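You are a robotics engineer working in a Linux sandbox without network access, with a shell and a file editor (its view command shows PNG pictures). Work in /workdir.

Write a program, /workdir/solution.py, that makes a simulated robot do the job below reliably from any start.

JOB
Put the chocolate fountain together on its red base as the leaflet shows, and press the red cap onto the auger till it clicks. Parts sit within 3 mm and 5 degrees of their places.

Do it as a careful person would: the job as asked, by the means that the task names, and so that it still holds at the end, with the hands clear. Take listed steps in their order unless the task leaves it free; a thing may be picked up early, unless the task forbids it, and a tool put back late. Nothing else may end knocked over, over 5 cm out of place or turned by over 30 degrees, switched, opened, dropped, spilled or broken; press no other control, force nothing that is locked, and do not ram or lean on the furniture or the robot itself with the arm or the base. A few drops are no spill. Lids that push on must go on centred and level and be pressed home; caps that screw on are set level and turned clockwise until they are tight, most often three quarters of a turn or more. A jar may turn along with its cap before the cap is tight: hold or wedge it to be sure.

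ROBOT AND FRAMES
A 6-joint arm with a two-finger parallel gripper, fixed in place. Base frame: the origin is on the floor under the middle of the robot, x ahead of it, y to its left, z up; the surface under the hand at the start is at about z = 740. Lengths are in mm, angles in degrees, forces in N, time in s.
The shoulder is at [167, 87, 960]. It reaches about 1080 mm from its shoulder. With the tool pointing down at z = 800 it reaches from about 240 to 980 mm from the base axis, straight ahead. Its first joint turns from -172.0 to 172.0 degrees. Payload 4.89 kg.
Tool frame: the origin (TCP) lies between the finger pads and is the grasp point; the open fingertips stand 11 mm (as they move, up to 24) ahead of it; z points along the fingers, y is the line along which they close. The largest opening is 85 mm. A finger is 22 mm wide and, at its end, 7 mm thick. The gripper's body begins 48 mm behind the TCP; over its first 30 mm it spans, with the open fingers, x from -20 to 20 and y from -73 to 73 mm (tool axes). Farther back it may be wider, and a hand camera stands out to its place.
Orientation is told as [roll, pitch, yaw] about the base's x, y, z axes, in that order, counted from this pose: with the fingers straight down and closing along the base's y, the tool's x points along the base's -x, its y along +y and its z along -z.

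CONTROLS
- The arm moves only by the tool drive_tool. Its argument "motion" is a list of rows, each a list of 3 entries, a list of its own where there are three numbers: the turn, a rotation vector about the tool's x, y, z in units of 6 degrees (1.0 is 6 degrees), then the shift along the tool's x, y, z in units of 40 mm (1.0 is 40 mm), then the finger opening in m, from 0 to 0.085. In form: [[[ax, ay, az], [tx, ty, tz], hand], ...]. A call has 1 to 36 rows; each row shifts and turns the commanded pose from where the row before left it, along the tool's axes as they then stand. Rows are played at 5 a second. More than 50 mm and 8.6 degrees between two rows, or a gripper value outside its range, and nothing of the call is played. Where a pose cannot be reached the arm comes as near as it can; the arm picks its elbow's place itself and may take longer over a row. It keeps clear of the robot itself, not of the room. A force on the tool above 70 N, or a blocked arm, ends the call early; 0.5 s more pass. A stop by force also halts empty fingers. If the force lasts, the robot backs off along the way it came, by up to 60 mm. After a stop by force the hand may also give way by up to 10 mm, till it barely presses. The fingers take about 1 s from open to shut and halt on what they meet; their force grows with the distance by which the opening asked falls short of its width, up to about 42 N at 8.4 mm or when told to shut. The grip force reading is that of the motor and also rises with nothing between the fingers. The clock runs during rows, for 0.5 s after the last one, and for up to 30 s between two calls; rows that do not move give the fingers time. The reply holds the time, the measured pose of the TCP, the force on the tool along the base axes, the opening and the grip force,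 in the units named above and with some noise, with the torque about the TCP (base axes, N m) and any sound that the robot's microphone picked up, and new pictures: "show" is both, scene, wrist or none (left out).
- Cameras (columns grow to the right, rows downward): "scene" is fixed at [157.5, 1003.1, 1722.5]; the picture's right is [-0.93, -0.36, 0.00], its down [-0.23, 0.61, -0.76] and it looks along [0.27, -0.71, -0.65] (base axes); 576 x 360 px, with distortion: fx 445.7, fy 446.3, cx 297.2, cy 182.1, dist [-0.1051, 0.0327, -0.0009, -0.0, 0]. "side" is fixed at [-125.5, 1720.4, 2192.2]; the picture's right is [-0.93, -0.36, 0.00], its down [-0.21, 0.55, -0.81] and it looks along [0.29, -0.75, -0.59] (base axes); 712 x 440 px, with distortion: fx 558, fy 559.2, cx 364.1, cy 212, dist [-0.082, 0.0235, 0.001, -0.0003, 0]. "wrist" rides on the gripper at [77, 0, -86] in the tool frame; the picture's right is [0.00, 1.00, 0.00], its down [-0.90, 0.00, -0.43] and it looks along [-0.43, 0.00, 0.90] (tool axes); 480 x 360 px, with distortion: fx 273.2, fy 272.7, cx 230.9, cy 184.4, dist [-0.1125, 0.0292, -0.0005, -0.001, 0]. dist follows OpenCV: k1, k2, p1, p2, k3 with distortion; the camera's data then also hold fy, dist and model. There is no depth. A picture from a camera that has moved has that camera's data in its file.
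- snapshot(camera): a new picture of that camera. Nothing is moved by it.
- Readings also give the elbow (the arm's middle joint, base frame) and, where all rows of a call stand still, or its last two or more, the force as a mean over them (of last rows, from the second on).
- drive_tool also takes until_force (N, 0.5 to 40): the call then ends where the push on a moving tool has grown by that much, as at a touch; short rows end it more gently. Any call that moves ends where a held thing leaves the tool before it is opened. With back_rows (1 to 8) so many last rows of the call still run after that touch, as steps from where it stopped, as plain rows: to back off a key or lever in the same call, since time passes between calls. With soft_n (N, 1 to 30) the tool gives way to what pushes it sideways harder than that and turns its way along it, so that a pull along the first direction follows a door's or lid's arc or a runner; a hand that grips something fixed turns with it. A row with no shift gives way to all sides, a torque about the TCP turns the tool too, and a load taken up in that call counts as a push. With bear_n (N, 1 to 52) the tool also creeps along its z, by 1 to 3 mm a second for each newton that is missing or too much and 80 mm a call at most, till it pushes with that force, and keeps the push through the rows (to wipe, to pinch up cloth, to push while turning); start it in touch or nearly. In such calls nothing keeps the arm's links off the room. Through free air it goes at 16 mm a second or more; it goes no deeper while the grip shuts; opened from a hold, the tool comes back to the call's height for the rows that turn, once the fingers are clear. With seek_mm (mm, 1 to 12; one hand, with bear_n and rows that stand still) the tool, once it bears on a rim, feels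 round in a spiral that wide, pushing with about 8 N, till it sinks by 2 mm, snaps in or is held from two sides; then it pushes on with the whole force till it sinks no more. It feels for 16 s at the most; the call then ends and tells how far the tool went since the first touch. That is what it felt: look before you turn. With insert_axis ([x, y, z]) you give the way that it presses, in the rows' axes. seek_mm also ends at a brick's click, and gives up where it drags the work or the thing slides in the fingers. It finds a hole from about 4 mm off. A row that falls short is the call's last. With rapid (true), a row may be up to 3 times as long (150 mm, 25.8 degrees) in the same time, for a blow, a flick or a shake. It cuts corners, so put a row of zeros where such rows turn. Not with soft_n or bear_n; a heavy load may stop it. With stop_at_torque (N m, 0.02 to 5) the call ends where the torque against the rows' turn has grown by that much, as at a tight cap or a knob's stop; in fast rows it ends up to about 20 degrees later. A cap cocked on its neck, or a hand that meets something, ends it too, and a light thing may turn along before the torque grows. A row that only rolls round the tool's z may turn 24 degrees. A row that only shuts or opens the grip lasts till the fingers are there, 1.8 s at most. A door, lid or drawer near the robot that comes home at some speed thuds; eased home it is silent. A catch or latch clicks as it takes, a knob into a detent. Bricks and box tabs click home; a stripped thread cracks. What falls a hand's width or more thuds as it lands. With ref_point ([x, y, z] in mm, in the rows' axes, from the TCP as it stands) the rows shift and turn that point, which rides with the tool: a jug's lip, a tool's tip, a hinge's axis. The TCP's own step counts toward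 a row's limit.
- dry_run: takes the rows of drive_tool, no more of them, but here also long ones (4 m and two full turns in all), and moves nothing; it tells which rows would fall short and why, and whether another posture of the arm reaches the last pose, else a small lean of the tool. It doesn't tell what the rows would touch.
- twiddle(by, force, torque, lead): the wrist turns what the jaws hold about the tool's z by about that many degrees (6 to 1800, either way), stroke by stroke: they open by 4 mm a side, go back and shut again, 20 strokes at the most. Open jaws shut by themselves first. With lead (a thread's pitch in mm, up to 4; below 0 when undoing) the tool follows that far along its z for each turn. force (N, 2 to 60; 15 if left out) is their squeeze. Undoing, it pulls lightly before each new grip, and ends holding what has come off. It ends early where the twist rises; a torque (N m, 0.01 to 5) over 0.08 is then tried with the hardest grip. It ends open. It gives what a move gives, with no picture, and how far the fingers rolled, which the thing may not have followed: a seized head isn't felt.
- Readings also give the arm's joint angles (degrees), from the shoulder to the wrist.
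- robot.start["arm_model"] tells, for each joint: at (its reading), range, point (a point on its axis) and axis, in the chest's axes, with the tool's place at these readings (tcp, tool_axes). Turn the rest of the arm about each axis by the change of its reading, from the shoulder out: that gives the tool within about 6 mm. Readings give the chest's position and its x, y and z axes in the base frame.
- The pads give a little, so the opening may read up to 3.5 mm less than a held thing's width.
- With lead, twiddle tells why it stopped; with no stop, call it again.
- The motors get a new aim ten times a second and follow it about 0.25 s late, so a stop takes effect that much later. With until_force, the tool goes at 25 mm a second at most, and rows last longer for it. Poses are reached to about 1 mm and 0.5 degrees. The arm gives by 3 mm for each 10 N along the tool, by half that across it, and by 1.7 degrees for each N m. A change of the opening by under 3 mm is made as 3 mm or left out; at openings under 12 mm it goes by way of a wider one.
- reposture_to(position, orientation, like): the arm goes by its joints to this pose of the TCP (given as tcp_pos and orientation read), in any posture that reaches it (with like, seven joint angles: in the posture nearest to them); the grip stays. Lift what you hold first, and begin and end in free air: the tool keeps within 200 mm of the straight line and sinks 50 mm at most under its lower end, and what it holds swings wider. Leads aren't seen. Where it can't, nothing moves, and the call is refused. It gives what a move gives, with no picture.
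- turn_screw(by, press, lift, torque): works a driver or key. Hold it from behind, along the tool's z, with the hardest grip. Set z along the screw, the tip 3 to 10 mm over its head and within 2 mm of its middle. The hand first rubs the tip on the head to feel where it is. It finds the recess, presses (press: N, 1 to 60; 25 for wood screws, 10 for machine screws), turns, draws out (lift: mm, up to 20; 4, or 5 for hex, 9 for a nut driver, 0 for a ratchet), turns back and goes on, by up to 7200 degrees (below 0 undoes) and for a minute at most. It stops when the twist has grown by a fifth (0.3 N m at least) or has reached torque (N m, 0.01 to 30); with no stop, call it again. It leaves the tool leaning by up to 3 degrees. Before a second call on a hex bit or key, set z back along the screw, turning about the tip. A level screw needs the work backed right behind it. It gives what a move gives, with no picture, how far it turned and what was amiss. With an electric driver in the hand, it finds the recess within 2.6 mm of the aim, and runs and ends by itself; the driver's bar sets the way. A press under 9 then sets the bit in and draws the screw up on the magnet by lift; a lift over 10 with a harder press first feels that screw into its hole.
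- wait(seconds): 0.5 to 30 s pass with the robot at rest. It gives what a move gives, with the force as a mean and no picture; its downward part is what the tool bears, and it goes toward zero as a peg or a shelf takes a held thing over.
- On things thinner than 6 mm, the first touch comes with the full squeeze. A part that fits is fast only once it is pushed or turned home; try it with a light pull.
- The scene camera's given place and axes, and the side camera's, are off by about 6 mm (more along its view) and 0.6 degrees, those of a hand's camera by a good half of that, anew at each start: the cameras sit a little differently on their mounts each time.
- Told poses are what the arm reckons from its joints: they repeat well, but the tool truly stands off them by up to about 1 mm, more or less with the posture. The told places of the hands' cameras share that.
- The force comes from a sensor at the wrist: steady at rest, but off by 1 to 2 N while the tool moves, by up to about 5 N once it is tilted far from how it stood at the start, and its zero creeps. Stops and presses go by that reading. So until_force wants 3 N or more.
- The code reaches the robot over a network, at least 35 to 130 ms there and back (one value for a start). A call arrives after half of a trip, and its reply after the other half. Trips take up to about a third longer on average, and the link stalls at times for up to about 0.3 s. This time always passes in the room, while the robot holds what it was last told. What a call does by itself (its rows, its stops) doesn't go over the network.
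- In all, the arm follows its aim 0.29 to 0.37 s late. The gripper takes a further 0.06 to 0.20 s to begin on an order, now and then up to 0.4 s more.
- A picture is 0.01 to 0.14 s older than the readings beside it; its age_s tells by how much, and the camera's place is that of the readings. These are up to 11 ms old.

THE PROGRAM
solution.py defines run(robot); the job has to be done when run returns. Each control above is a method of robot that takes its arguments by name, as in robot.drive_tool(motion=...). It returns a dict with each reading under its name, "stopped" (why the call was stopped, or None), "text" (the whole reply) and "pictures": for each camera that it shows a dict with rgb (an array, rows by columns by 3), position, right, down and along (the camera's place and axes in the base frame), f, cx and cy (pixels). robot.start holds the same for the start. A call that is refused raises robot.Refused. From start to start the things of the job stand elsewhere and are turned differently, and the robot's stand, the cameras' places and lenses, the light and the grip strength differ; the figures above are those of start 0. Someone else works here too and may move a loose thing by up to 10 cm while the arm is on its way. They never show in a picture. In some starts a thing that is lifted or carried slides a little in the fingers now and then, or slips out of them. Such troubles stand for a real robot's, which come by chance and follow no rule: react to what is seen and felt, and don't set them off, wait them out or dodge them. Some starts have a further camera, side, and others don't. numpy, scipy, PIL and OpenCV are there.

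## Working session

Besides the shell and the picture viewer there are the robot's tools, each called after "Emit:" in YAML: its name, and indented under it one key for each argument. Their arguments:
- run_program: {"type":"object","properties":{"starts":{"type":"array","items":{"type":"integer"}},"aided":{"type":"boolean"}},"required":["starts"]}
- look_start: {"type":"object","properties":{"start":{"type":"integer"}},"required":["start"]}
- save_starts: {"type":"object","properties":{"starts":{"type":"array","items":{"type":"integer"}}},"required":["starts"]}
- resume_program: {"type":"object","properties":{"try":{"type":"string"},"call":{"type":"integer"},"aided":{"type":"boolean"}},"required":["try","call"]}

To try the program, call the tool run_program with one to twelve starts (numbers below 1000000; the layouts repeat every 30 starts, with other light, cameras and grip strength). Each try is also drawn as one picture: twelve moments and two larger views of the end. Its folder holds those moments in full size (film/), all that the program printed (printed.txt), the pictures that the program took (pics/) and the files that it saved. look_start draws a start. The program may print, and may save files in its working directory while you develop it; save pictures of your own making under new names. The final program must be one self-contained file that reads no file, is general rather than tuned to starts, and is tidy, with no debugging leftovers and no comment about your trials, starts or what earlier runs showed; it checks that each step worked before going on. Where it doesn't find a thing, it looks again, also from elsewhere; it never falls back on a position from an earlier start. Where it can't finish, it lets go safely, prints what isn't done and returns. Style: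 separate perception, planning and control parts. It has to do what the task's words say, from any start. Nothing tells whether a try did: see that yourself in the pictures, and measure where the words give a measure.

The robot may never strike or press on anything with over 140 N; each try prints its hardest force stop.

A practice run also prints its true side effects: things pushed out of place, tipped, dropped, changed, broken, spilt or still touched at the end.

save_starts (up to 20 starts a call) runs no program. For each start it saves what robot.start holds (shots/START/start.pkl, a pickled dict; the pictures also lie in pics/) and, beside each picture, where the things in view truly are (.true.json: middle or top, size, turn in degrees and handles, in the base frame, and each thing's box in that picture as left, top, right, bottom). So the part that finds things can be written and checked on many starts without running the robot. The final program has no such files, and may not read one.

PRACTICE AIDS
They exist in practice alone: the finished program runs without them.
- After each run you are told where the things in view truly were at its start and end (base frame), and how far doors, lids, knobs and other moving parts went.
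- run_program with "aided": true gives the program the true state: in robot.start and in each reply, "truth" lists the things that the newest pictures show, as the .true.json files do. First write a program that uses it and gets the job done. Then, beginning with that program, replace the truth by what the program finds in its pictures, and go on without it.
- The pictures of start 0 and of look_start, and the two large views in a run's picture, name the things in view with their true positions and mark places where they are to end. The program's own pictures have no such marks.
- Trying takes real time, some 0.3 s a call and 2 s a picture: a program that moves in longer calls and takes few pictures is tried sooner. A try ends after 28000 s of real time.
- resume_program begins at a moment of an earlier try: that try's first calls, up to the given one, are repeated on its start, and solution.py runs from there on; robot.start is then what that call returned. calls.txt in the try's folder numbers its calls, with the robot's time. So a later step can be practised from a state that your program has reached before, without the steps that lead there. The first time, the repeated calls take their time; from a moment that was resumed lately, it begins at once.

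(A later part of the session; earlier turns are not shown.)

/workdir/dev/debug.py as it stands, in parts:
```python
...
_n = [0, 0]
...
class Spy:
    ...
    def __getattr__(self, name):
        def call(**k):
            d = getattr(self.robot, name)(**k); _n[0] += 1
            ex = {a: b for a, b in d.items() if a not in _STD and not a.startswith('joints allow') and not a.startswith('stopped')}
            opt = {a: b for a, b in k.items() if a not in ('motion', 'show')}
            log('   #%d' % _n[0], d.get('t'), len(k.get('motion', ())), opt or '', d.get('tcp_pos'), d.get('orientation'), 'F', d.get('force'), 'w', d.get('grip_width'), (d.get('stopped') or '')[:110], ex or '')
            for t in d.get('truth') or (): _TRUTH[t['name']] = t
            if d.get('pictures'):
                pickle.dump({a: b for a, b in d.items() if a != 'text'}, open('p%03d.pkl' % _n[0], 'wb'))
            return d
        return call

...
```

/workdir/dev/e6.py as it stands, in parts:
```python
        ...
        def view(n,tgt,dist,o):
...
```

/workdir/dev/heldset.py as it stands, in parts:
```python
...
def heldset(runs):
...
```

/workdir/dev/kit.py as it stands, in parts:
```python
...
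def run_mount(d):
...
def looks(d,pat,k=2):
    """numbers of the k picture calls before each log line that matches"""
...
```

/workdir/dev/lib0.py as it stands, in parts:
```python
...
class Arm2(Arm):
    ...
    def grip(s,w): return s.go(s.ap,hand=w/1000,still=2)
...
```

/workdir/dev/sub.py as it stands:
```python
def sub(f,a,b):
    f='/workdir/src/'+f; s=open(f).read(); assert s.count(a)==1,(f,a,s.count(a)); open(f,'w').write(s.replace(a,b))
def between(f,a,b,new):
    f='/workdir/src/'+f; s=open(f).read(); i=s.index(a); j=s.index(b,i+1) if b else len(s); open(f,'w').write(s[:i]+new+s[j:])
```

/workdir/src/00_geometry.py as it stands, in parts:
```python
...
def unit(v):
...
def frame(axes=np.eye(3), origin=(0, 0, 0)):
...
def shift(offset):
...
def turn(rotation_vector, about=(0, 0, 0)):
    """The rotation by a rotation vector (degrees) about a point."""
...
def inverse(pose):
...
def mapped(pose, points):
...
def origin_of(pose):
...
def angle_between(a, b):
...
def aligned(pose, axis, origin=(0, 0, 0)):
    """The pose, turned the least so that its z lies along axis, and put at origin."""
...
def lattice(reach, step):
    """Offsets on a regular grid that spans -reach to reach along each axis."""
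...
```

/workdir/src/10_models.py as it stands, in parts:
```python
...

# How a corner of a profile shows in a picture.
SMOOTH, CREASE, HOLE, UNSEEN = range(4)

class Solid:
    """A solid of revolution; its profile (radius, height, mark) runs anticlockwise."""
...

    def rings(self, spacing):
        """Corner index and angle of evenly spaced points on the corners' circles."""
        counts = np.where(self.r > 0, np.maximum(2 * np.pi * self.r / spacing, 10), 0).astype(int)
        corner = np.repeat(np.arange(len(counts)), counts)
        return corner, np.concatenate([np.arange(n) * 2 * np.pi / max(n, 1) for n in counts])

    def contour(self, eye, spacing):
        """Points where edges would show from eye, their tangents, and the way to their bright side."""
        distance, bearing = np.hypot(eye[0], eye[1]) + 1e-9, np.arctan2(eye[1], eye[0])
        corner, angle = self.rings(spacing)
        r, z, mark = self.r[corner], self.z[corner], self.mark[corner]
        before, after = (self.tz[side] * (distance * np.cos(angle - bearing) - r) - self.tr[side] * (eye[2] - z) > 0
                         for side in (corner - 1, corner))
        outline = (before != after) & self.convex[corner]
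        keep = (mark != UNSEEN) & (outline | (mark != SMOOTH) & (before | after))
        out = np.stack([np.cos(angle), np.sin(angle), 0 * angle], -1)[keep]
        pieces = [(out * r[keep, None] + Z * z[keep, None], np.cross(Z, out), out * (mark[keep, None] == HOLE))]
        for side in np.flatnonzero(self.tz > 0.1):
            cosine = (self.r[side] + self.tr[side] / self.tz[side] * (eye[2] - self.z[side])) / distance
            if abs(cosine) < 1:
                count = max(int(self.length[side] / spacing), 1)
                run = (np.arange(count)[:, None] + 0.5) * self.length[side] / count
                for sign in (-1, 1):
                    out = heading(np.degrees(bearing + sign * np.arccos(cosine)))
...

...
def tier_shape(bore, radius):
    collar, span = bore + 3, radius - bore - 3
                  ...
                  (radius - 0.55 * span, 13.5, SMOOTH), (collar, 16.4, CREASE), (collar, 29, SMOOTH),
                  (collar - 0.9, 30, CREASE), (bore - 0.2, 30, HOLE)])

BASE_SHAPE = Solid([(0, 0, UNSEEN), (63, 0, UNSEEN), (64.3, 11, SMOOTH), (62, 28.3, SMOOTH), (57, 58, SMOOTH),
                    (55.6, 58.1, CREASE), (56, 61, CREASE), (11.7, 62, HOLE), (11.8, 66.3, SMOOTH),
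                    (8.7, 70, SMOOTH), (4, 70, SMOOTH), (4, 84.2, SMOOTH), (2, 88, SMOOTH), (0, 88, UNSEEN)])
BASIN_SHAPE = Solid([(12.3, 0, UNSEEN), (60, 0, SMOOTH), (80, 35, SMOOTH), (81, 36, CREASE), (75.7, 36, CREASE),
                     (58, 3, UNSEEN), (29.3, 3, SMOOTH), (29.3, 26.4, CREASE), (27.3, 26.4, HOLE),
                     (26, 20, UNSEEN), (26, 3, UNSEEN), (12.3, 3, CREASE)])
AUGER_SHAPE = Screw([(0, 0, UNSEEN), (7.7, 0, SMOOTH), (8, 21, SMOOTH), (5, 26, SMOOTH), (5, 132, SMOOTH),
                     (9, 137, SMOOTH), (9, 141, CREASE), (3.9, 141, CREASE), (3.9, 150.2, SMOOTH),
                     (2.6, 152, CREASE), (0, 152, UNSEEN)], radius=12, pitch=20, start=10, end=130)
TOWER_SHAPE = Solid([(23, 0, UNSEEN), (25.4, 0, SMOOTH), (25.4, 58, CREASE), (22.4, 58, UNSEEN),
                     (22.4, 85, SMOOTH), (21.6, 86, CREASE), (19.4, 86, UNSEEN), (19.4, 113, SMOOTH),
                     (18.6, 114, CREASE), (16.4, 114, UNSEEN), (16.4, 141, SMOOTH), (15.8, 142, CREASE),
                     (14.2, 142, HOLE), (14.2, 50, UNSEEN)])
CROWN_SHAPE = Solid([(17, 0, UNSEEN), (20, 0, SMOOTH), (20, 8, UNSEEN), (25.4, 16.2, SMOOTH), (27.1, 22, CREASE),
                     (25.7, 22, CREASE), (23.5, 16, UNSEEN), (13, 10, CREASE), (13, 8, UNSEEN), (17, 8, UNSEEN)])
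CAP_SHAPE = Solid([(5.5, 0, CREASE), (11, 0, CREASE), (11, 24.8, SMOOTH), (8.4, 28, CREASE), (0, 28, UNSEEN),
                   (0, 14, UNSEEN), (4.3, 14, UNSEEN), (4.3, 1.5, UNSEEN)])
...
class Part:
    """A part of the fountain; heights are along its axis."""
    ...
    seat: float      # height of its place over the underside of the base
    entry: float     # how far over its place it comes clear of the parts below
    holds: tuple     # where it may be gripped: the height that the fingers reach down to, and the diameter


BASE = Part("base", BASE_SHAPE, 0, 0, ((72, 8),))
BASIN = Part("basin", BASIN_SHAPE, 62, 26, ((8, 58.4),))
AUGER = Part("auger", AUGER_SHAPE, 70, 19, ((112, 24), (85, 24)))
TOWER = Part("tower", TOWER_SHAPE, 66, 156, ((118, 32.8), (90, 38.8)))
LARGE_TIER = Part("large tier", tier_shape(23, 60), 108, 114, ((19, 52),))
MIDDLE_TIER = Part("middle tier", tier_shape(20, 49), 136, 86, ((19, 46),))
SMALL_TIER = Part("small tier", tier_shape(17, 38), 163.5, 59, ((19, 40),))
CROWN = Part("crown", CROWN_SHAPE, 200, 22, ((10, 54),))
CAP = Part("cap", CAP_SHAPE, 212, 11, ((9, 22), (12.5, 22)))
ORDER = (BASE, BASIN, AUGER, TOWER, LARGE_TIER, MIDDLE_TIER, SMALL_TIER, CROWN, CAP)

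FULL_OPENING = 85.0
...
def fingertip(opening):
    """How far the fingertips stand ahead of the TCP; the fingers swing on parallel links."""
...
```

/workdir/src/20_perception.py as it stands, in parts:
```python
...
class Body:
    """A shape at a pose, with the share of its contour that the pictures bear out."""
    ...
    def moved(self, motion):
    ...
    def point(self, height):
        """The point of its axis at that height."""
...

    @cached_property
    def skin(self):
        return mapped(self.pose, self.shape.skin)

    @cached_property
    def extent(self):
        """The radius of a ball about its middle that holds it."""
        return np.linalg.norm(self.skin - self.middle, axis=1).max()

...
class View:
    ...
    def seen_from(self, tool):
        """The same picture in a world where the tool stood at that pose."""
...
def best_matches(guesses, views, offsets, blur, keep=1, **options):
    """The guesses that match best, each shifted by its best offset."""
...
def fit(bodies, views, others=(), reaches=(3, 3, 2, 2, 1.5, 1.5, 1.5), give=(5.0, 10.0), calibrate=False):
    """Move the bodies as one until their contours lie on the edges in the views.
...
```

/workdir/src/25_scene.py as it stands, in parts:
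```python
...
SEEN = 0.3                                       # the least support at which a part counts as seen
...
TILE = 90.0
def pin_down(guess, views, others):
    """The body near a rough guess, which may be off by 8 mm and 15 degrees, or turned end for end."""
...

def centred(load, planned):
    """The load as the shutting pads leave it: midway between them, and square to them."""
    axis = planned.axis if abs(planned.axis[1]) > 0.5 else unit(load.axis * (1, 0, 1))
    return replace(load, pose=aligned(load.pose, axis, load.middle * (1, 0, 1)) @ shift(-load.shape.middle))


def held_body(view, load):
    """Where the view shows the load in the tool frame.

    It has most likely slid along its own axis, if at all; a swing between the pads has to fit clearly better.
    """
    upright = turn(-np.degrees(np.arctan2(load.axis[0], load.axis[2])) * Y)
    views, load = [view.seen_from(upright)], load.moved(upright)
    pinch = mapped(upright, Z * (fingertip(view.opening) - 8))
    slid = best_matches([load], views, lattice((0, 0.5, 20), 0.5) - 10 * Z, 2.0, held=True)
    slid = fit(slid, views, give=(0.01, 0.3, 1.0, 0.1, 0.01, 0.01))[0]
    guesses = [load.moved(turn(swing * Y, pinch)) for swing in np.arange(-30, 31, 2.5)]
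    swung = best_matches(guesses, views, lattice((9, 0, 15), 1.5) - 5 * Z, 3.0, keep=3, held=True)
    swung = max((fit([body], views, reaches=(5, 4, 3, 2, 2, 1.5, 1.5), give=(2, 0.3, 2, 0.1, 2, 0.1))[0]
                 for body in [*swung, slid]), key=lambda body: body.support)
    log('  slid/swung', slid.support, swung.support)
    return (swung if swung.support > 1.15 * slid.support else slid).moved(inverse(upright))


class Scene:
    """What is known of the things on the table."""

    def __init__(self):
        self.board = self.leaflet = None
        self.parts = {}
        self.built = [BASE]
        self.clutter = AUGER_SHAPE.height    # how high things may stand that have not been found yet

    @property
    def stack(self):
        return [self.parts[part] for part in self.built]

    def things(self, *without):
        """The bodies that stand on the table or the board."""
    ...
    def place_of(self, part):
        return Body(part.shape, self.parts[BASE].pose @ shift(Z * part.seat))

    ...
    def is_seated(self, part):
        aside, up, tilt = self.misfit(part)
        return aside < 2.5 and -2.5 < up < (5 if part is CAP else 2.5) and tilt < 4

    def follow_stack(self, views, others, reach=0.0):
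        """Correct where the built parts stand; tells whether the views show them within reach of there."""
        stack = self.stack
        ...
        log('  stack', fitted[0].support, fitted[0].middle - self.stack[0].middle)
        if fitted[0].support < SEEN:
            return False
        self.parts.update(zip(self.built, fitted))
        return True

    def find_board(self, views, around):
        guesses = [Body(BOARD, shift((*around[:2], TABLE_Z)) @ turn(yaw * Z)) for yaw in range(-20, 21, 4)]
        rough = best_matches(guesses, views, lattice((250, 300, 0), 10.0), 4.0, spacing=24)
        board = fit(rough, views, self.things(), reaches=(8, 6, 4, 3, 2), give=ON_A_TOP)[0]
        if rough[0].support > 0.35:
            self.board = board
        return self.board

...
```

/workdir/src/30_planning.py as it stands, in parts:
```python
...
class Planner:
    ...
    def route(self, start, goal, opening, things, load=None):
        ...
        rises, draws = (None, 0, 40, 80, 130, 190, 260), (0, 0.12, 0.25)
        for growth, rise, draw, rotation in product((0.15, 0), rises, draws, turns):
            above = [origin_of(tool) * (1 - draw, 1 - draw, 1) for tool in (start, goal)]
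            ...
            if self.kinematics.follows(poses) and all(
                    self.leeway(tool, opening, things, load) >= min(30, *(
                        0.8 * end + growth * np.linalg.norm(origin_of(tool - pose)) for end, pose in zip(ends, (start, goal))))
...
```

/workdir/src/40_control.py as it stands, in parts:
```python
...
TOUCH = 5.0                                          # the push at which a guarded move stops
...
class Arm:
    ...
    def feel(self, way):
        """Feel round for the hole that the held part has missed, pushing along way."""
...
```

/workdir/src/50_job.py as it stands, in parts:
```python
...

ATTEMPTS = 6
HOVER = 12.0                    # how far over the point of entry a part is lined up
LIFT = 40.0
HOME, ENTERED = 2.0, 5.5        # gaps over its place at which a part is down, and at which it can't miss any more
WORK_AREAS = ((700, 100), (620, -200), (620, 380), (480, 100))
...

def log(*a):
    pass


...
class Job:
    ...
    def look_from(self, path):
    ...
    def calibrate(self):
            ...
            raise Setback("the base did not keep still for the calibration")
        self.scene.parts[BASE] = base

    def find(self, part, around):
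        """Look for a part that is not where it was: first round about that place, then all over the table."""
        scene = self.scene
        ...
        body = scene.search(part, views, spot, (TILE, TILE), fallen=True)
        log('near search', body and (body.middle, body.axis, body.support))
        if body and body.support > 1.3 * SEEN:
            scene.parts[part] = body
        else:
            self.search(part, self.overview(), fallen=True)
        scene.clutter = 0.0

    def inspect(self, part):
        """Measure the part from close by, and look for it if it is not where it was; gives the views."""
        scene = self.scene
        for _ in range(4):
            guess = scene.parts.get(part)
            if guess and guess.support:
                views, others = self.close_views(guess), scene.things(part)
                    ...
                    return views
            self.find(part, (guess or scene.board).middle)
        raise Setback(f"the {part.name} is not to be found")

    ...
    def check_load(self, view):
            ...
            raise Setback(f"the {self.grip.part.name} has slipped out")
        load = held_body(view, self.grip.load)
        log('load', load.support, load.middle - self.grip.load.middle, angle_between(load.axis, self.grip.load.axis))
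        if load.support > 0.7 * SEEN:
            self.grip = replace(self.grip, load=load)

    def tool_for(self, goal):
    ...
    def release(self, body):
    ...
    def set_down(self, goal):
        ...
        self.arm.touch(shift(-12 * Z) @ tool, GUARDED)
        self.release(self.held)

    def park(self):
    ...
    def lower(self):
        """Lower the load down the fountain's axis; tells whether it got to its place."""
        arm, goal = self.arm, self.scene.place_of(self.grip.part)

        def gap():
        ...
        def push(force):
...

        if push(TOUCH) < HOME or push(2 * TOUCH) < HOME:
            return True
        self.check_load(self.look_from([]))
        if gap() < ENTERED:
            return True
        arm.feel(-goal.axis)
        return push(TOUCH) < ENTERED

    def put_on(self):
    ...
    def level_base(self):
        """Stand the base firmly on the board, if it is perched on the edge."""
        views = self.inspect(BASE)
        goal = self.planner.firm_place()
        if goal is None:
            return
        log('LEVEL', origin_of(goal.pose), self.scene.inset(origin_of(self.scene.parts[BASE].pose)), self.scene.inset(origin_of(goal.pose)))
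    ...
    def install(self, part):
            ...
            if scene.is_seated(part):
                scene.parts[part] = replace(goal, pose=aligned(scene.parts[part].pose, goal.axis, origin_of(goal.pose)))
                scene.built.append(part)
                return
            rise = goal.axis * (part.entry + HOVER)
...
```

```bash
cd /workdir
python - <<'E'
exec(open('/workdir/dev/sub.py').read())
M,P,S,L,C,J='10_models.py','20_perception.py','25_scene.py','30_planning.py','40_control.py','50_job.py'
sub(M,'''# How a corner of a profile shows in a picture.
SMOOTH, CREASE, HOLE, UNSEEN = range(4)''','''# How a corner of a profile shows in a picture: only as an outline, always, as the edge of a dark hole,
# as the edge of a bore that is dark while the part stands on the board, or not at all.
SMOOTH, CREASE, HOLE, BORE, UNSEEN = range(5)''')
sub(M,"out * (mark[keep, None] == HOLE))]","out * (mark[keep, None] >= HOLE))]")
sub(M,'''    def rings(self, spacing):''','''    @cached_property
    def plain(self):
        """The solid as it shows in the hand or on the fountain."""
        solid = copy(self)
        solid.mark = np.where(self.mark == BORE, UNSEEN, self.mark)
        return solid

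    def rings(self, spacing):''')
sub(M,"(bore - 0.2, 30, HOLE)])","(bore - 0.2, 30, BORE)])")
between(M,"    entry: float ","ORDER = ",'''    entry: float     # how far over its place it comes clear of the parts below
    guided: float    # how far over its place it can't catch on anything any more
    holds: tuple     # where it may be gripped: the height that the fingers reach down to, and the diameter


BASE = Part("base", BASE_SHAPE, 0, 0, 0, ((72, 8),))
BASIN = Part("basin", BASIN_SHAPE, 62, 26, 5.5, ((8, 58.4),))
AUGER = Part("auger", AUGER_SHAPE, 70, 19, 12, ((112, 24), (85, 24)))
TOWER = Part("tower", TOWER_SHAPE, 66, 156, 15, ((118, 32.8), (90, 38.8)))
LARGE_TIER = Part("large tier", tier_shape(23, 60.3), 108, 114, 20, ((19, 52),))
MIDDLE_TIER = Part("middle tier", tier_shape(20, 49.3), 136, 86, 20, ((19, 46),))
SMALL_TIER = Part("small tier", tier_shape(17, 38.3), 163.5, 59, 20, ((19, 40),))
CROWN = Part("crown", CROWN_SHAPE, 200, 22, 5.5, ((10, 54),))
CAP = Part("cap", CAP_SHAPE, 212, 11, 6, ((9, 22), (12.5, 22)))
''')
between(S,"def centred(","class Scene:",'''def centred(load, planned):
    """The load as the shutting pads leave it: midway between them, and square to them."""
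    axis = planned.axis if abs(planned.axis[1]) > 0.5 else unit(load.axis * (1, 0, 1))
    return Body(load.shape.plain, aligned(load.pose, axis, load.middle * (1, 0, 1)) @ shift(-load.shape.middle))


def held_body(view, load, others=()):
    """Where the view shows the load in the tool frame.

    It has most likely slid along its own axis, if at all; a swing between the pads has to fit clearly better.
    """
    upright = turn(-np.degrees(np.arctan2(load.axis[0], load.axis[2])) * Y)
    others = [other.moved(upright @ inverse(view.tool)) for other in others]
    views, load = [view.seen_from(upright)], load.moved(upright)
    pinch = mapped(upright, Z * (fingertip(view.opening) - 8))
    slid = best_matches([load], views, lattice((0, 0.5, 15), 0.5) - 12 * Z, 2.0, others=others, held=True)
    slid = fit(slid, views, others, give=(0.3, 0.3, 1.0, 0.1, 0.1, 0.01))[0]
    guesses = [load.moved(turn(swing * Y, pinch)) for swing in np.arange(-30, 31, 2.5)]
    swung = best_matches(guesses, views, lattice((12, 0, 15), 1.5) - 5 * Z, 3.0, keep=3, others=others, held=True)
    swung = max((fit([body], views, others, reaches=(5, 4, 3, 2, 2, 1.5, 1.5), give=(2, 0.3, 2, 0.1, 2, 0.1))[0]
                 for body in [*swung, slid]), key=lambda body: body.support)
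    log('  slid/swung', slid.support, swung.support)
    return (swung if swung.support > 1.15 * slid.support else slid).moved(inverse(upright))


def revised(load, seen):
    """The load after a look at it; changes as small as the look's own errors are left out."""
    change = inverse(load.pose) @ seen.pose
    aside = max(np.hypot(*point[:2]) for point in mapped(change, np.array([0 * Z, load.shape.middle])))
    if seen.support < SEEN:
        return load
    if aside > 2.2 or angle_between(load.axis, seen.axis) > 3:
        return seen
    return load.moved(shift(load.axis * min(change[2, 3], 0)))


''')
sub(S,"return Body(part.shape, self.parts[BASE].pose @ shift(Z * part.seat))","return Body(part.shape.plain, self.parts[BASE].pose @ shift(Z * part.seat))")
sub(S,"return aside < 2.5 and -2.5 < up < (5 if part is CAP else 2.5) and tilt < 4","return aside < 2.8 and -2.8 < up < (part.guided if part is CAP else 2.8) and tilt < 4.5")
sub(S,'''    def follow_stack(self, views, others, reach=0.0):
        """Correct where the built parts stand; tells whether the views show them within reach of there."""''','''    def add_to_stack(self, part):
        """Take a seated part as one of the built ones, in line with them."""
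        place = self.place_of(part)
        self.parts[part] = replace(place, pose=aligned(self.parts[part].pose, place.axis, origin_of(place.pose)))
        self.built.append(part)

    def follow_stack(self, views, others, reach=0.0):
        """Correct where the built parts stand; tells whether the views show them within reach of there."""''')
sub(S,'''        if fitted[0].support < SEEN:
            return False
        self.parts.update(zip(self.built, fitted))
        return True
''','''        if fitted[0].support < SEEN:
            return False
        if len(views) > 1 or np.linalg.norm(fitted[0].middle - self.stack[0].middle) > 1.8:
            self.parts.update(zip(self.built, fitted))
        return True

    def stand_upright(self):
        """Take a base that leans by no more than the measurement's error as upright."""
        base = self.parts[BASE]
        if angle_between(base.axis, Z) < 2:
            self.parts[BASE] = replace(base, pose=aligned(base.pose, Z, base.point(60) - 60 * Z))
''')
sub(L,'''        for growth, rise, draw, rotation in product((0.15, 0), rises, draws, turns):''','''        for (growth, ample), rise, draw, rotation in product(((0.15, 30), (0, 30), (0, 8)), rises, draws, turns):''')
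sub(L,"things, load) >= min(30, *(","things, load) >= min(ample, *(")
sub(J,"HOME, ENTERED = 2.0, 5.5        # gaps over its place at which a part is down, and at which it can't miss any more","HOME = 2.0                      # the gap over its place at which a part is down")
sub(J,"ATTEMPTS = 6","ATTEMPTS = 5")
sub(J,'''        self.scene.parts[BASE] = base

''','''        self.scene.parts[BASE] = base
        self.scene.stand_upright()

''')
sub(J,'''        log('near search', body and (body.middle, body.axis, body.support))
''','''        log('near search', body and (body.middle, body.axis, body.support))
        if part is not BASE and np.hypot(*(scene.stack[0].middle - spot)[:2]) < TILE:
            on_top = pin_down(scene.place_of(part), views, scene.things())
            log('on top', on_top.middle, on_top.support)
            body = on_top if body is None or on_top.support > body.support else body
''')
sub(J,'''        for _ in range(4):
            guess = scene.parts.get(part)
''','''        for attempt in range(3):
            if attempt:
                self.find(part, scene.parts.get(part, scene.board).middle)
            guess = scene.parts.get(part)
''')
sub(J,'''            self.find(part, (guess or scene.board).middle)
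''','')
sub(J,'''        load = held_body(view, self.grip.load)
        log('load', load.support, load.middle - self.grip.load.middle, angle_between(load.axis, self.grip.load.axis))
        if load.support > 0.7 * SEEN:
            self.grip = replace(self.grip, load=load)
''','''        load = held_body(view, self.grip.load, self.scene.stack if self.grip.part is not BASE else ())
        log('load', load.support, load.middle - self.grip.load.middle, angle_between(load.axis, self.grip.load.axis), 'used', revised(self.grip.load, load).middle - self.grip.load.middle)
        self.grip = replace(self.grip, load=revised(self.grip.load, load))
''')
sub(J,"        self.release(self.held)\n","        self.release(replace(self.held, shape=self.grip.part.shape))\n")
sub(J,'''        if push(TOUCH) < HOME or push(2 * TOUCH) < HOME:
            return True
        self.check_load(self.look_from([]))
        if gap() < ENTERED:
            return True
        arm.feel(-goal.axis)
        return push(TOUCH) < ENTERED
''','''        if push(TOUCH) < HOME or push(2 * TOUCH) < part.guided:
            return True
        self.check_load(self.look_from([]))
        if gap() < part.guided:
            return True
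        arm.feel(-goal.axis)
        return push(TOUCH) < part.guided
''')
sub(J,"        arm, goal = self.arm, self.scene.place_of(self.grip.part)\n","        arm, part = self.arm, self.grip.part\n        goal = self.scene.place_of(part)\n")
sub(J,'''                scene.parts[part] = replace(goal, pose=aligned(scene.parts[part].pose, goal.axis, origin_of(goal.pose)))
                scene.built.append(part)
''','''                scene.add_to_stack(part)
''')
sub(J,'''        views = self.inspect(BASE)
        goal =''','''        views = self.inspect(BASE)
        self.scene.stand_upright()
        goal =''')
sub(J,'''        self.inspect(BASE)

''','''        self.inspect(BASE)
        self.scene.stand_upright()

''')
s=open('/workdir/dev/debug.py').read()
s=s.replace("            return d\n","            if d.get('t', 0) > 720 or _n[1] > 6: raise SystemError('dev limit')\n            return d\n").replace("def log(*a):\n","def log(*a):\n    _n[1] += a[0] in ('SETBACK', 'near search')\n")
open('/workdir/dev/debug.py','w').write(s)
E
python dev/t_held.py '012*' | grep -A30 '== lt'; ./build.sh dev/debug.py
```

```text
== lt
012_10 62 sl45 planned [ 0.4 -0.4  0.2] tilt 1/0.2 fit [ 0.2 -0.3  0.4] 0.3 sup 0.55
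012_11 73 sl45 planned [-0.1 -0.1  0.1] tilt 1/1.1 fit [0.4 0.7 0.5] 1.1 sup 0.67
012_12 92 sl45 planned [-0.4  0.5  4.2] tilt 0/0.4 fit [-0.3  0.2  1.3] 0.4 sup 0.65
012_13 63 sl45 planned [0.1 0.2 1.4] tilt 0/0.5 fit [0.2 0.1 2.4] 0.5 sup 0.67
012_15 75 sl45 planned [ 0.6  0.1 -0. ] tilt 1/1.4 fit [ 0.9 -0.1  0.9] 1.4 sup 0.69
012_19 62 sl45 planned [0.1 0.2 0.7] tilt 1/0.4 fit [ 0.5 -0.1  1.6] 0.4 sup 0.71
012_2 68 sl45 planned [-0.8 -0.2  0.6] tilt 0/0.8 fit [0.  0.1 2.5] 0.8 sup 0.66
012_22 63 sl46 planned [-0.4  0.3  1.1] tilt 1/1.2 fit [0.  0.3 2. ] 1.2 sup 0.69
012_23 62 sl45 planned [0.1 0.1 0.4] tilt 1/1.0 fit [ 0.5 -0.3  1. ] 1.0 sup 0.65
012_26 76 sl45 planned [0.3 0.  1.1] tilt 1/1.1 fit [2.  0.  0.4] 0.9 sup 0.44
012_7 74 sl45 planned [-0.1 -0.2 -0.2] tilt 1/0.2 fit [0.4 0.4 1.3] 0.2 sup 0.66
012_8 62 sl45 planned [-0.3  0.3  0.5] tilt 1/1.1 fit [-0.1  0.6  1.8] 1.1 sup 0.68
== base
012_11 20 sl0 planned [0.7 0.4 0. ] tilt 7/7.0 fit [ 0.3  1.1 -0.1] 7.0 sup 0.70
012_12 20 sl0 planned [0.3 0.4 0.5] tilt 0/0.6 fit [0.6 0.4 0. ] 0.6 sup 0.75
012_15 20 sl0 planned [0.3 0.1 0.5] tilt 5/6.2 fit [-0.1  0.1  0.8] 6.2 sup 0.75
012_26 20 sl0 planned [ 0.8 -0.1  0.2] tilt 3/4.0 fit [ 0.9 -0.2 -0.3] 4.0 sup 0.68
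== mt
012_11 126 sl25 planned [ 0.7 -0.1 -0. ] tilt 1/0.3 fit [0.6 0.7 0.2] 0.3 sup 0.70
012_19 75 sl25 planned [0.4 0.3 0.4] tilt 1/3.3 fit [ 0.7 -0.2  1.3] 0.1 sup 0.70
012_23 77 sl24 planned [0.  0.3 0. ] tilt 1/0.4 fit [ 0.3 -0.1  1. ] 0.4 sup 0.67
012_7 98 sl25 planned [-0.1  0.3  1. ] tilt 1/0.4 fit [0.3 1.  1.6] 0.4 sup 0.72
012_8 97 sl25 planned [0.3 0.3 0.9] tilt 0/0.8 fit [0.2 0.6 1.5] 0.8 sup 0.71
```

Emit:
run_program:
  starts: [0,2,7,8,10,11,12,16,17,19,22,23]
  aided: true

```text
start 0: the program ran to its end; ended at 292 s after 98 calls; force stops 0; side effects: none; picture: runs/013_start0/film.png
truly, at the start (base frame, mm): fountain base middle [510.0, 83.0, 793.0], turned 91.0 degrees; fountain basin middle [502.0, 381.0, 767.0], turned 37.0 degrees; auger middle [704.0, 183.0, 825.0], turned -92.0 degrees; fountain tower middle [668.0, 241.0, 820.0], turned -96.0 degrees; large tier middle [554.0, -309.0, 764.0], turned -13.0 degrees; middle tier middle [539.0, -74.0, 764.0], turned 101.0 degrees; small tier middle [737.0, -321.0, 760.0], turned -131.0 degrees; fountain crown middle [735.0, 80.0, 760.0], turned 97.0 degrees; auger cap middle [729.0, -89.0, 760.0], turned -10.0 degrees
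truly, at the end (base frame, mm): 
f.robot.drive_tool(motion=rows, show=show if len(poses) <= 1 else "none", **options)
                   ~~~~~~~~~~~~~~~~~~~~~^^^^^^^^^^^^^^^^^^^^^^^^^^^^^^^^^^^^^^^^^^^^^^^^^^^^^^^^^^^^^^^^^^
  File "solution.py", line 1564, in call
    if d.get('t', 0) > 720 or _n[1] > 6: raise SystemError('dev limit')
                                         ^^^^^^^^^^^^^^^^^^^^^^^^^^^^^^
SystemError: dev limit

start 2: the program ran to its end; ended at 400 s after 123 calls; force stops 0; side effects: none; picture: runs/013_start2/film.png
truly, at the start (base frame, mm): fountain base middle [681.0, 62.0, 793.0], turned -91.0 degrees; fountain basin middle [664.0, 349.0, 767.0], turned -118.0 degrees; auger middle [802.0, 135.0, 825.0], turned -92.0 degrees; fountain tower middle [813.0, 53.0, 820.0], turned -69.0 degrees; large tier middle [627.0, -314.0, 764.0], turned 39.0 degrees; middle tier middle [579.0, -129.0, 764.0], turned 63.0 degrees; small tier middle [836.0, -305.0, 763.0], turned 106.0 degrees; fountain crown middle [759.0, -127.0, 760.0], turned 85.0 degrees; auger cap middle [893.0, -128.0, 751.0], turned 156.0 degrees; dark draining board middle [702.0, 14.0, 754.0], turned -92.0 degrees; fountain leaflet middle [1001.0, 19.0, 873.0], turned -89.0 degrees
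truly, at the end (base frame, mm): fountain base middle [681.0, 62.0, 793.0], turned -91.0 degrees; fountain basin middle [681.0, 62.0, 829.0], turned -144.0 degrees; auger middle [681.0, 62.0, 895.0], turned -109.0 degrees; fountain tower middle [681.0, 63.0, 886.0], turned -49.0 degrees; large tier middle [681.0, 62.0, 872.0], turned 79.0 degrees; middle tier middle [681.0, 63.0, 900.0], turned 85.0 degrees; small tier middle [682.0, 63.0, 927.0], turned 137.0 degrees; fountain crown middle [681.0, 62.0, 960.0], turned 96.0 degrees; auger cap middle [681.0, 62.0, 974.0], turned -130.0 degrees; dark draining board middle [702.0, 14.0, 754.0], turned -92.0 degrees; fountain leaflet middle [1001.0, 19.0, 873.0], turned -89.0 degrees
done

start 7: the program ran to its end; ended at 402 s after 131 calls; force stops 0; side effects: none; picture: runs/013_start7/film.png
truly, at the start (base frame, mm): fountain base middle [659.0, 33.0, 793.0], turned -92.0 degrees; fountain basin middle [627.0, 256.0, 767.0], turned -170.0 degrees; auger middle [803.0, 154.0, 825.0], turned -92.0 degrees; fountain tower middle [806.0, 234.0, 820.0], turned -92.0 degrees; large tier middle [649.0, -316.0, 764.0], turned -103.0 degrees; middle tier middle [561.0, -122.0, 764.0], turned -22.0 degrees; small tier middle [775.0, -271.0, 764.0], turned -92.0 degrees; fountain crown middle [748.0, -172.0, 760.0], turned 94.0 degrees; auger cap middle [788.0, -4.0, 760.0], turned -149.0 degrees
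truly, at the end (base frame, mm): fountain base middle [659.0, 33.0, 793.0], turned -92.0 degrees; fountain basin middle [660.0, 33.0, 829.0], turned 174.0 degrees; auger middle [659.0, 33.0, 895.0], turned -103.0 degrees; fountain tower middle [660.0, 32.0, 886.0], turned -102.0 degrees; large tier middle [659.0, 32.0, 872.0], turned -49.0 degrees; middle tier middle [660.0, 33.0, 900.0], turned 10.0 degrees; small tier middle [660.0, 32.0, 927.0], turned -75.0 degrees; fountain crown middle [660.0, 32.0, 960.0], turned 107.0 degrees; auger cap middle [659.0, 33.0, 974.0], turned -66.0 degrees; dark draining board middle [704.0, 32.0, 754.0], turned -92.0 degrees; fountain leaflet middle [978.0, 26.0, 873.0], turned -90.0 degrees
done

start 8: the program ran to its end; ended at 384 s after 121 calls; force stops 0; side effects: none; picture: runs/013_start8/film.png
truly, at the start (base frame, mm): fountain base middle [553.0, 44.0, 793.0], turned -72.0 degrees; fountain basin middle [561.0, 305.0, 767.0], turned 177.0 degrees; auger middle [755.0, 160.0, 825.0], turned -91.0 degrees; fountain tower middle [707.0, 242.0, 820.0], turned 179.0 degrees; large tier middle [532.0, -326.0, 761.0], turned 95.0 degrees; middle tier middle [631.0, -116.0, 764.0], turned -168.0 degrees; small tier middle [687.0, -266.0, 764.0], turned 104.0 degrees; fountain crown middle [751.0, -136.0, 760.0], turned -110.0 degrees; auger cap middle [673.0, 125.0, 760.0], turned 175.0 degrees; dark draining board middle [658.0, 37.0, 754.0], turned -91.0 degrees
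truly, at the end (base frame, mm): fountain base middle [553.0, 44.0, 793.0], turned -72.0 degrees; fountain basin middle [554.0, 44.0, 829.0], turned 155.0 degrees; auger middle [554.0, 44.0, 895.0], turned -83.0 degrees; fountain tower middle [553.0, 44.0, 886.0], turned 156.0 degrees; large tier middle [552.0, 44.0, 872.0], turned 145.0 degrees; middle tier middle [553.0, 43.0, 900.0], turned -160.0 degrees; small tier middle [553.0, 43.0, 927.0], turned 134.0 degrees; fountain crown middle [553.0, 44.0, 960.0], turned -93.0 degrees; auger cap middle [554.0, 44.0, 974.0], turned 150.0 degrees; dark draining board middle [658.0, 37.0, 754.0], turned -91.0 degrees; fountain leaflet middle [923.0, 43.0, 873.0], turned -91.0 degrees
done

start 10: the program ran to its end; ended at 406 s after 124 calls; force stops 0; side effects: none; picture: runs/013_start10/film.png
truly, at the start (base frame, mm): fountain base middle [525.0, 61.0, 793.0], turned 68.0 degrees; fountain basin middle [484.0, 271.0, 767.0], turned 154.0 degrees; auger middle [681.0, 198.0, 825.0], turned -88.0 degrees; fountain tower middle [787.0, 86.0, 807.0], turned 41.0 degrees; large tier middle [622.0, -234.0, 764.0], turned 95.0 degrees; middle tier middle [527.0, -88.0, 764.0], turned -88.0 degrees; small tier middle [760.0, -270.0, 761.0], turned 62.0 degrees; fountain crown middle [643.0, -72.0, 760.0], turned 150.0 degrees; auger cap middle [764.0, -98.0, 751.0], turned 63.0 degrees
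truly, at the end (base frame, mm): fountain base middle [525.0, 61.0, 793.0], turned 68.0 degrees; fountain basin middle [524.0, 62.0, 829.0], turned 115.0 degrees; auger middle [524.0, 62.0, 895.0], turned -107.0 degrees; fountain tower middle [525.0, 62.0, 886.0], turned 18.0 degrees; large tier middle [525.0, 61.0, 872.0], turned 145.0 degrees; middle tier middle [524.0, 62.0, 900.0], turned -51.0 degrees; small tier middle [525.0, 62.0, 927.0], turned 88.0 degrees; fountain crown middle [643.0, -72.0, 760.0], turned 150.0 degrees; auger cap middle [764.0, -98.0, 751.0], turned 63.0 degrees
f.robot.drive_tool(motion=rows, show=show if len(poses) <= 1 else "none", **options)
                   ~~~~~~~~~~~~~~~~~~~~~^^^^^^^^^^^^^^^^^^^^^^^^^^^^^^^^^^^^^^^^^^^^^^^^^^^^^^^^^^^^^^^^^^
  File "solution.py", line 1564, in call
    if d.get('t', 0) > 720 or _n[1] > 6: raise SystemError('dev limit')
                                         ^^^^^^^^^^^^^^^^^^^^^^^^^^^^^^
SystemError: dev limit

start 11: the program ran to its end; ended at 524 s after 163 calls; force stops 0; side effects: none; picture: runs/013_start11/film.png
truly, at the start (base frame, mm): fountain base middle [602.0, 305.0, 789.0], turned 89.0 degrees; fountain basin middle [806.0, 528.0, 767.0], turned -167.0 degrees; auger middle [850.0, 326.0, 825.0], turned -89.0 degrees; fountain tower middle [880.0, 258.0, 820.0], turned 1.0 degrees; large tier middle [652.0, -126.0, 764.0], turned 113.0 degrees; middle tier middle [642.0, 55.0, 764.0], turned -69.0 degrees; small tier middle [838.0, -195.0, 761.0], turned -23.0 degrees; fountain crown middle [868.0, 26.0, 760.0], turned 145.0 degrees; auger cap middle [931.0, 216.0, 751.0], turned 14.0 degrees
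truly, at the end (base frame, mm): fountain base middle [646.0, 311.0, 792.0], turned 89.0 degrees; fountain basin middle [646.0, 311.0, 828.0], turned -174.0 degrees; auger middle [646.0, 311.0, 894.0], turned -55.0 degrees; fountain tower middle [646.0, 311.0, 885.0], turned 13.0 degrees; large tier middle [645.0, 312.0, 871.0], turned 117.0 degrees; middle tier middle [645.0, 311.0, 899.0], turned -42.0 degrees; small tier middle [646.0, 311.0, 926.0], turned 33.0 degrees; fountain crown middle [646.0, 312.0, 959.0], turned 168.0 degrees; auger cap middle [646.0, 311.0, 974.0], turned 42.0 degrees; dark draining board middle [757.0, 200.0, 754.0], turned -89.0 degrees; fountain leaflet middle [1039.0, 215.0, 873.0], turned -91.0 degrees
done

start 12: the program ran to its end; ended at 413 s after 135 calls; force stops 0; side effects: none; picture: runs/013_start12/film.png
truly, at the start (base frame, mm): fountain base middle [520.0, 200.0, 793.0], turned 136.0 degrees; fountain basin middle [570.0, 461.0, 767.0], turned 76.0 degrees; auger middle [751.0, 327.0, 825.0], turned -90.0 degrees; fountain tower middle [787.0, 419.0, 820.0], turned -32.0 degrees; large tier middle [537.0, -105.0, 764.0], turned 93.0 degrees; middle tier middle [586.0, 47.0, 764.0], turned -90.0 degrees; small tier middle [743.0, -145.0, 764.0], turned 38.0 degrees; fountain crown middle [731.0, 2.0, 760.0], turned -90.0 degrees; auger cap middle [712.0, 325.0, 760.0], turned -175.0 degrees; dark draining board middle [656.0, 202.0, 754.0], turned -90.0 degrees
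truly, at the end (base frame, mm): fountain base middle [562.0, 200.0, 792.0], turned 136.0 degrees; fountain basin middle [562.0, 200.0, 828.0], turned 59.0 degrees; auger middle [562.0, 200.0, 894.0], turned -112.0 degrees; fountain tower middle [562.0, 200.0, 885.0], turned -47.0 degrees; large tier middle [562.0, 200.0, 871.0], turned 151.0 degrees; middle tier middle [561.0, 200.0, 899.0], turned -47.0 degrees; small tier middle [562.0, 200.0, 926.0], turned 69.0 degrees; fountain crown middle [561.0, 200.0, 959.0], turned -63.0 degrees; auger cap middle [562.0, 200.0, 974.0], turned 179.0 degrees; dark draining board middle [656.0, 202.0, 754.0], turned -90.0 degrees; fountain leaflet middle [937.0, 158.0, 873.0], turned -90.0 degrees
done

start 16: the program ran to its end; ended at 440 s after 145 calls; force stops 0; side effects: none; picture: runs/013_start16/film.png
truly, at the start (base frame, mm): fountain base middle [559.0, 224.0, 789.0], turned 3.0 degrees; fountain basin middle [588.0, 471.0, 767.0], turned 19.0 degrees; auger middle [813.0, 357.0, 825.0], turned -92.0 degrees; fountain tower middle [804.0, 214.0, 820.0], turned 49.0 degrees; large tier middle [628.0, -155.0, 762.0], turned -124.0 degrees; middle tier middle [578.0, 85.0, 764.0], turned 90.0 degrees; small tier middle [812.0, -47.0, 764.0], turned 85.0 degrees; fountain crown middle [838.0, 99.0, 760.0], turned -21.0 degrees; auger cap middle [771.0, 141.0, 760.0], turned 102.0 degrees
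truly, at the end (base frame, mm): fountain base middle [603.0, 222.0, 792.0], turned 3.0 degrees; fountain basin middle [603.0, 222.0, 828.0], turned -15.0 degrees; auger middle [603.0, 222.0, 894.0], turned -108.0 degrees; fountain tower middle [604.0, 222.0, 885.0], turned 53.0 degrees; large tier middle [603.0, 222.0, 871.0], turned -102.0 degrees; middle tier middle [605.0, 222.0, 899.0], turned 165.0 degrees; small tier middle [604.0, 223.0, 926.0], turned 114.0 degrees; fountain crown middle [603.0, 222.0, 959.0], turned -7.0 degrees; auger cap middle [603.0, 222.0, 974.0], turned -175.0 degrees; dark draining board middle [713.0, 236.0, 754.0], turned -92.0 degrees; fountain leaflet middle [989.0, 267.0, 873.0], turned -90.0 degrees
done

start 17: the program ran to its end; ended at 350 s after 95 calls; force stops 0; side effects: none; picture: runs/013_start17/film.png
truly, at the start (base frame, mm): fountain base middle [464.0, 7.0, 790.0], turned -12.0 degrees; fountain basin middle [531.0, 199.0, 767.0], turned -90.0 degrees; auger middle [700.0, 125.0, 825.0], turned -90.0 degrees; fountain tower middle [700.0, 205.0, 820.0], turned -90.0 degrees; large tier middle [532.0, -394.0, 762.0], turned -52.0 degrees; middle tier middle [585.0, -140.0, 764.0], turned 98.0 degrees; small tier middle [724.0, -334.0, 764.0], turned 129.0 degrees; fountain crown middle [616.0, 26.0, 760.0], turned -19.0 degrees; auger cap middle [759.0, 131.0, 751.0], turned 44.0 degrees; dark draining board middle [605.0, 0.0, 754.0], turned -90.0 degrees; fountain leaflet middle [890.0, 0.0, 873.0], turned -90.0 degrees
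truly, at the end (base frame, mm): fountain base middle [504.0, -13.0, 793.0], turned -11.0 degrees; fountain basin middle [504.0, -14.0, 829.0], turned -116.0 degrees; auger middle [504.0, -13.0, 895.0], turned -105.0 degrees; fountain tower middle [778.0, 203.0, 807.0], turned -95.0 degrees; large tier middle [532.0, -394.0, 762.0], turned -52.0 degrees; middle tier middle [585.0, -140.0, 764.0], turned 98.0 degrees; small tier middle [724.0, -334.0, 764.0], turned 129.0 degrees; fountain crown middle [616.0, 26.0, 760.0], turned -19.0 degrees; auger cap middle [759.0, 131.0, 751.0], turned 44.0 degrees; fountain leaflet middle [891.0, 0.0, 873.0], turned -90.0 degrees; dark draining board middle [605.0, 0.0, 754.0], turned -90.0 degrees
f.robot.drive_tool(motion=rows, show=show if len(poses) <= 1 else "none", **options)
                   ~~~~~~~~~~~~~~~~~~~~~^^^^^^^^^^^^^^^^^^^^^^^^^^^^^^^^^^^^^^^^^^^^^^^^^^^^^^^^^^^^^^^^^^
  File "solution.py", line 1564, in call
    if d.get('t', 0) > 720 or _n[1] > 6: raise SystemError('dev limit')
                                         ^^^^^^^^^^^^^^^^^^^^^^^^^^^^^^
SystemError: dev limit

start 19: the program ran to its end; ended at 413 s after 136 calls; force stops 0; side effects: none; picture: runs/013_start19/film.png
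truly, at the start (base frame, mm): fountain base middle [611.0, 128.0, 793.0], turned 29.0 degrees; fountain basin middle [563.0, 360.0, 767.0], turned -137.0 degrees; auger middle [750.0, 175.0, 825.0], turned -90.0 degrees; fountain tower middle [728.0, 264.0, 820.0], turned -24.0 degrees; large tier middle [527.0, -292.0, 762.0], turned -140.0 degrees; middle tier middle [626.0, -98.0, 764.0], turned 71.0 degrees; small tier middle [778.0, -319.0, 762.0], turned -93.0 degrees; fountain crown middle [789.0, -71.0, 760.0], turned -138.0 degrees; auger cap middle [824.0, 9.0, 751.0], turned 120.0 degrees
truly, at the end (base frame, mm): fountain base middle [611.0, 128.0, 793.0], turned 29.0 degrees; fountain basin middle [611.0, 127.0, 829.0], turned -152.0 degrees; auger middle [611.0, 128.0, 895.0], turned -102.0 degrees; fountain tower middle [610.0, 128.0, 886.0], turned -19.0 degrees; large tier middle [609.0, 128.0, 872.0], turned -86.0 degrees; middle tier middle [610.0, 127.0, 900.0], turned 98.0 degrees; small tier middle [610.0, 128.0, 927.0], turned -66.0 degrees; fountain crown middle [611.0, 128.0, 960.0], turned -118.0 degrees; auger cap middle [611.0, 128.0, 974.0], turned 129.0 degrees; dark draining board middle [655.0, 50.0, 754.0], turned -90.0 degrees; fountain leaflet middle [940.0, 50.0, 873.0], turned -90.0 degrees
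done

start 22: the program ran to its end; ended at 393 s after 125 calls; force stops 0; side effects: none; picture: runs/013_start22/film.png
truly, at the start (base frame, mm): fountain base middle [587.0, 137.0, 793.0], turned -126.0 degrees; fountain basin middle [663.0, 370.0, 767.0], turned -73.0 degrees; auger middle [803.0, 246.0, 825.0], turned -95.0 degrees; fountain tower middle [809.0, 325.0, 820.0], turned -95.0 degrees; large tier middle [597.0, -184.0, 764.0], turned -150.0 degrees; middle tier middle [616.0, -21.0, 764.0], turned -95.0 degrees; small tier middle [810.0, -161.0, 764.0], turned -130.0 degrees; fountain crown middle [788.0, 140.0, 760.0], turned 80.0 degrees; auger cap middle [848.0, 22.0, 751.0], turned 15.0 degrees
truly, at the end (base frame, mm): fountain base middle [587.0, 137.0, 793.0], turned -126.0 degrees; fountain basin middle [587.0, 137.0, 829.0], turned -89.0 degrees; auger middle [587.0, 137.0, 895.0], turned -90.0 degrees; fountain tower middle [587.0, 136.0, 886.0], turned -97.0 degrees; large tier middle [587.0, 137.0, 872.0], turned -117.0 degrees; middle tier middle [587.0, 137.0, 900.0], turned -69.0 degrees; small tier middle [587.0, 136.0, 927.0], turned -107.0 degrees; fountain crown middle [587.0, 136.0, 960.0], turned 50.0 degrees; auger cap middle [587.0, 137.0, 974.0], turned -52.0 degrees; dark draining board middle [698.0, 128.0, 754.0], turned -95.0 degrees; fountain leaflet middle [996.0, 199.0, 873.0], turned -92.0 degrees
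done

start 23: the program ran to its end; ended at 436 s after 142 calls; force stops 0; side effects: none; picture: runs/013_start23/film.png
truly, at the start (base frame, mm): fountain base middle [497.0, 175.0, 793.0], turned 17.0 degrees; fountain basin middle [489.0, 446.0, 767.0], turned 28.0 degrees; auger middle [694.0, 232.0, 825.0], turned -88.0 degrees; fountain tower middle [797.0, 77.0, 808.0], turned -82.0 degrees; large tier middle [459.0, -216.0, 762.0], turned 52.0 degrees; middle tier middle [542.0, -24.0, 764.0], turned 29.0 degrees; small tier middle [751.0, -271.0, 761.0], turned 65.0 degrees; fountain crown middle [671.0, 171.0, 760.0], turned 169.0 degrees; auger cap middle [686.0, -63.0, 760.0], turned 130.0 degrees; dark draining board middle [603.0, 104.0, 754.0], turned -88.0 degrees; fountain leaflet middle [894.0, 81.0, 873.0], turned -89.0 degrees
truly, at the end (base frame, mm): fountain base middle [497.0, 175.0, 793.0], turned 17.0 degrees; fountain basin middle [496.0, 175.0, 829.0], turned -2.0 degrees; auger middle [497.0, 175.0, 895.0], turned -98.0 degrees; fountain tower middle [495.0, 175.0, 886.0], turned -67.0 degrees; large tier middle [496.0, 175.0, 872.0], turned 107.0 degrees; middle tier middle [496.0, 174.0, 900.0], turned 63.0 degrees; small tier middle [496.0, 175.0, 927.0], turned 116.0 degrees; fountain crown middle [496.0, 175.0, 960.0], turned 134.0 degrees; auger cap middle [497.0, 175.0, 974.0], turned 2.0 degrees; dark draining board middle [603.0, 104.0, 754.0], turned -88.0 degrees; fountain leaflet middle [894.0, 81.0, 873.0], turned -89.0 degrees
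done
```

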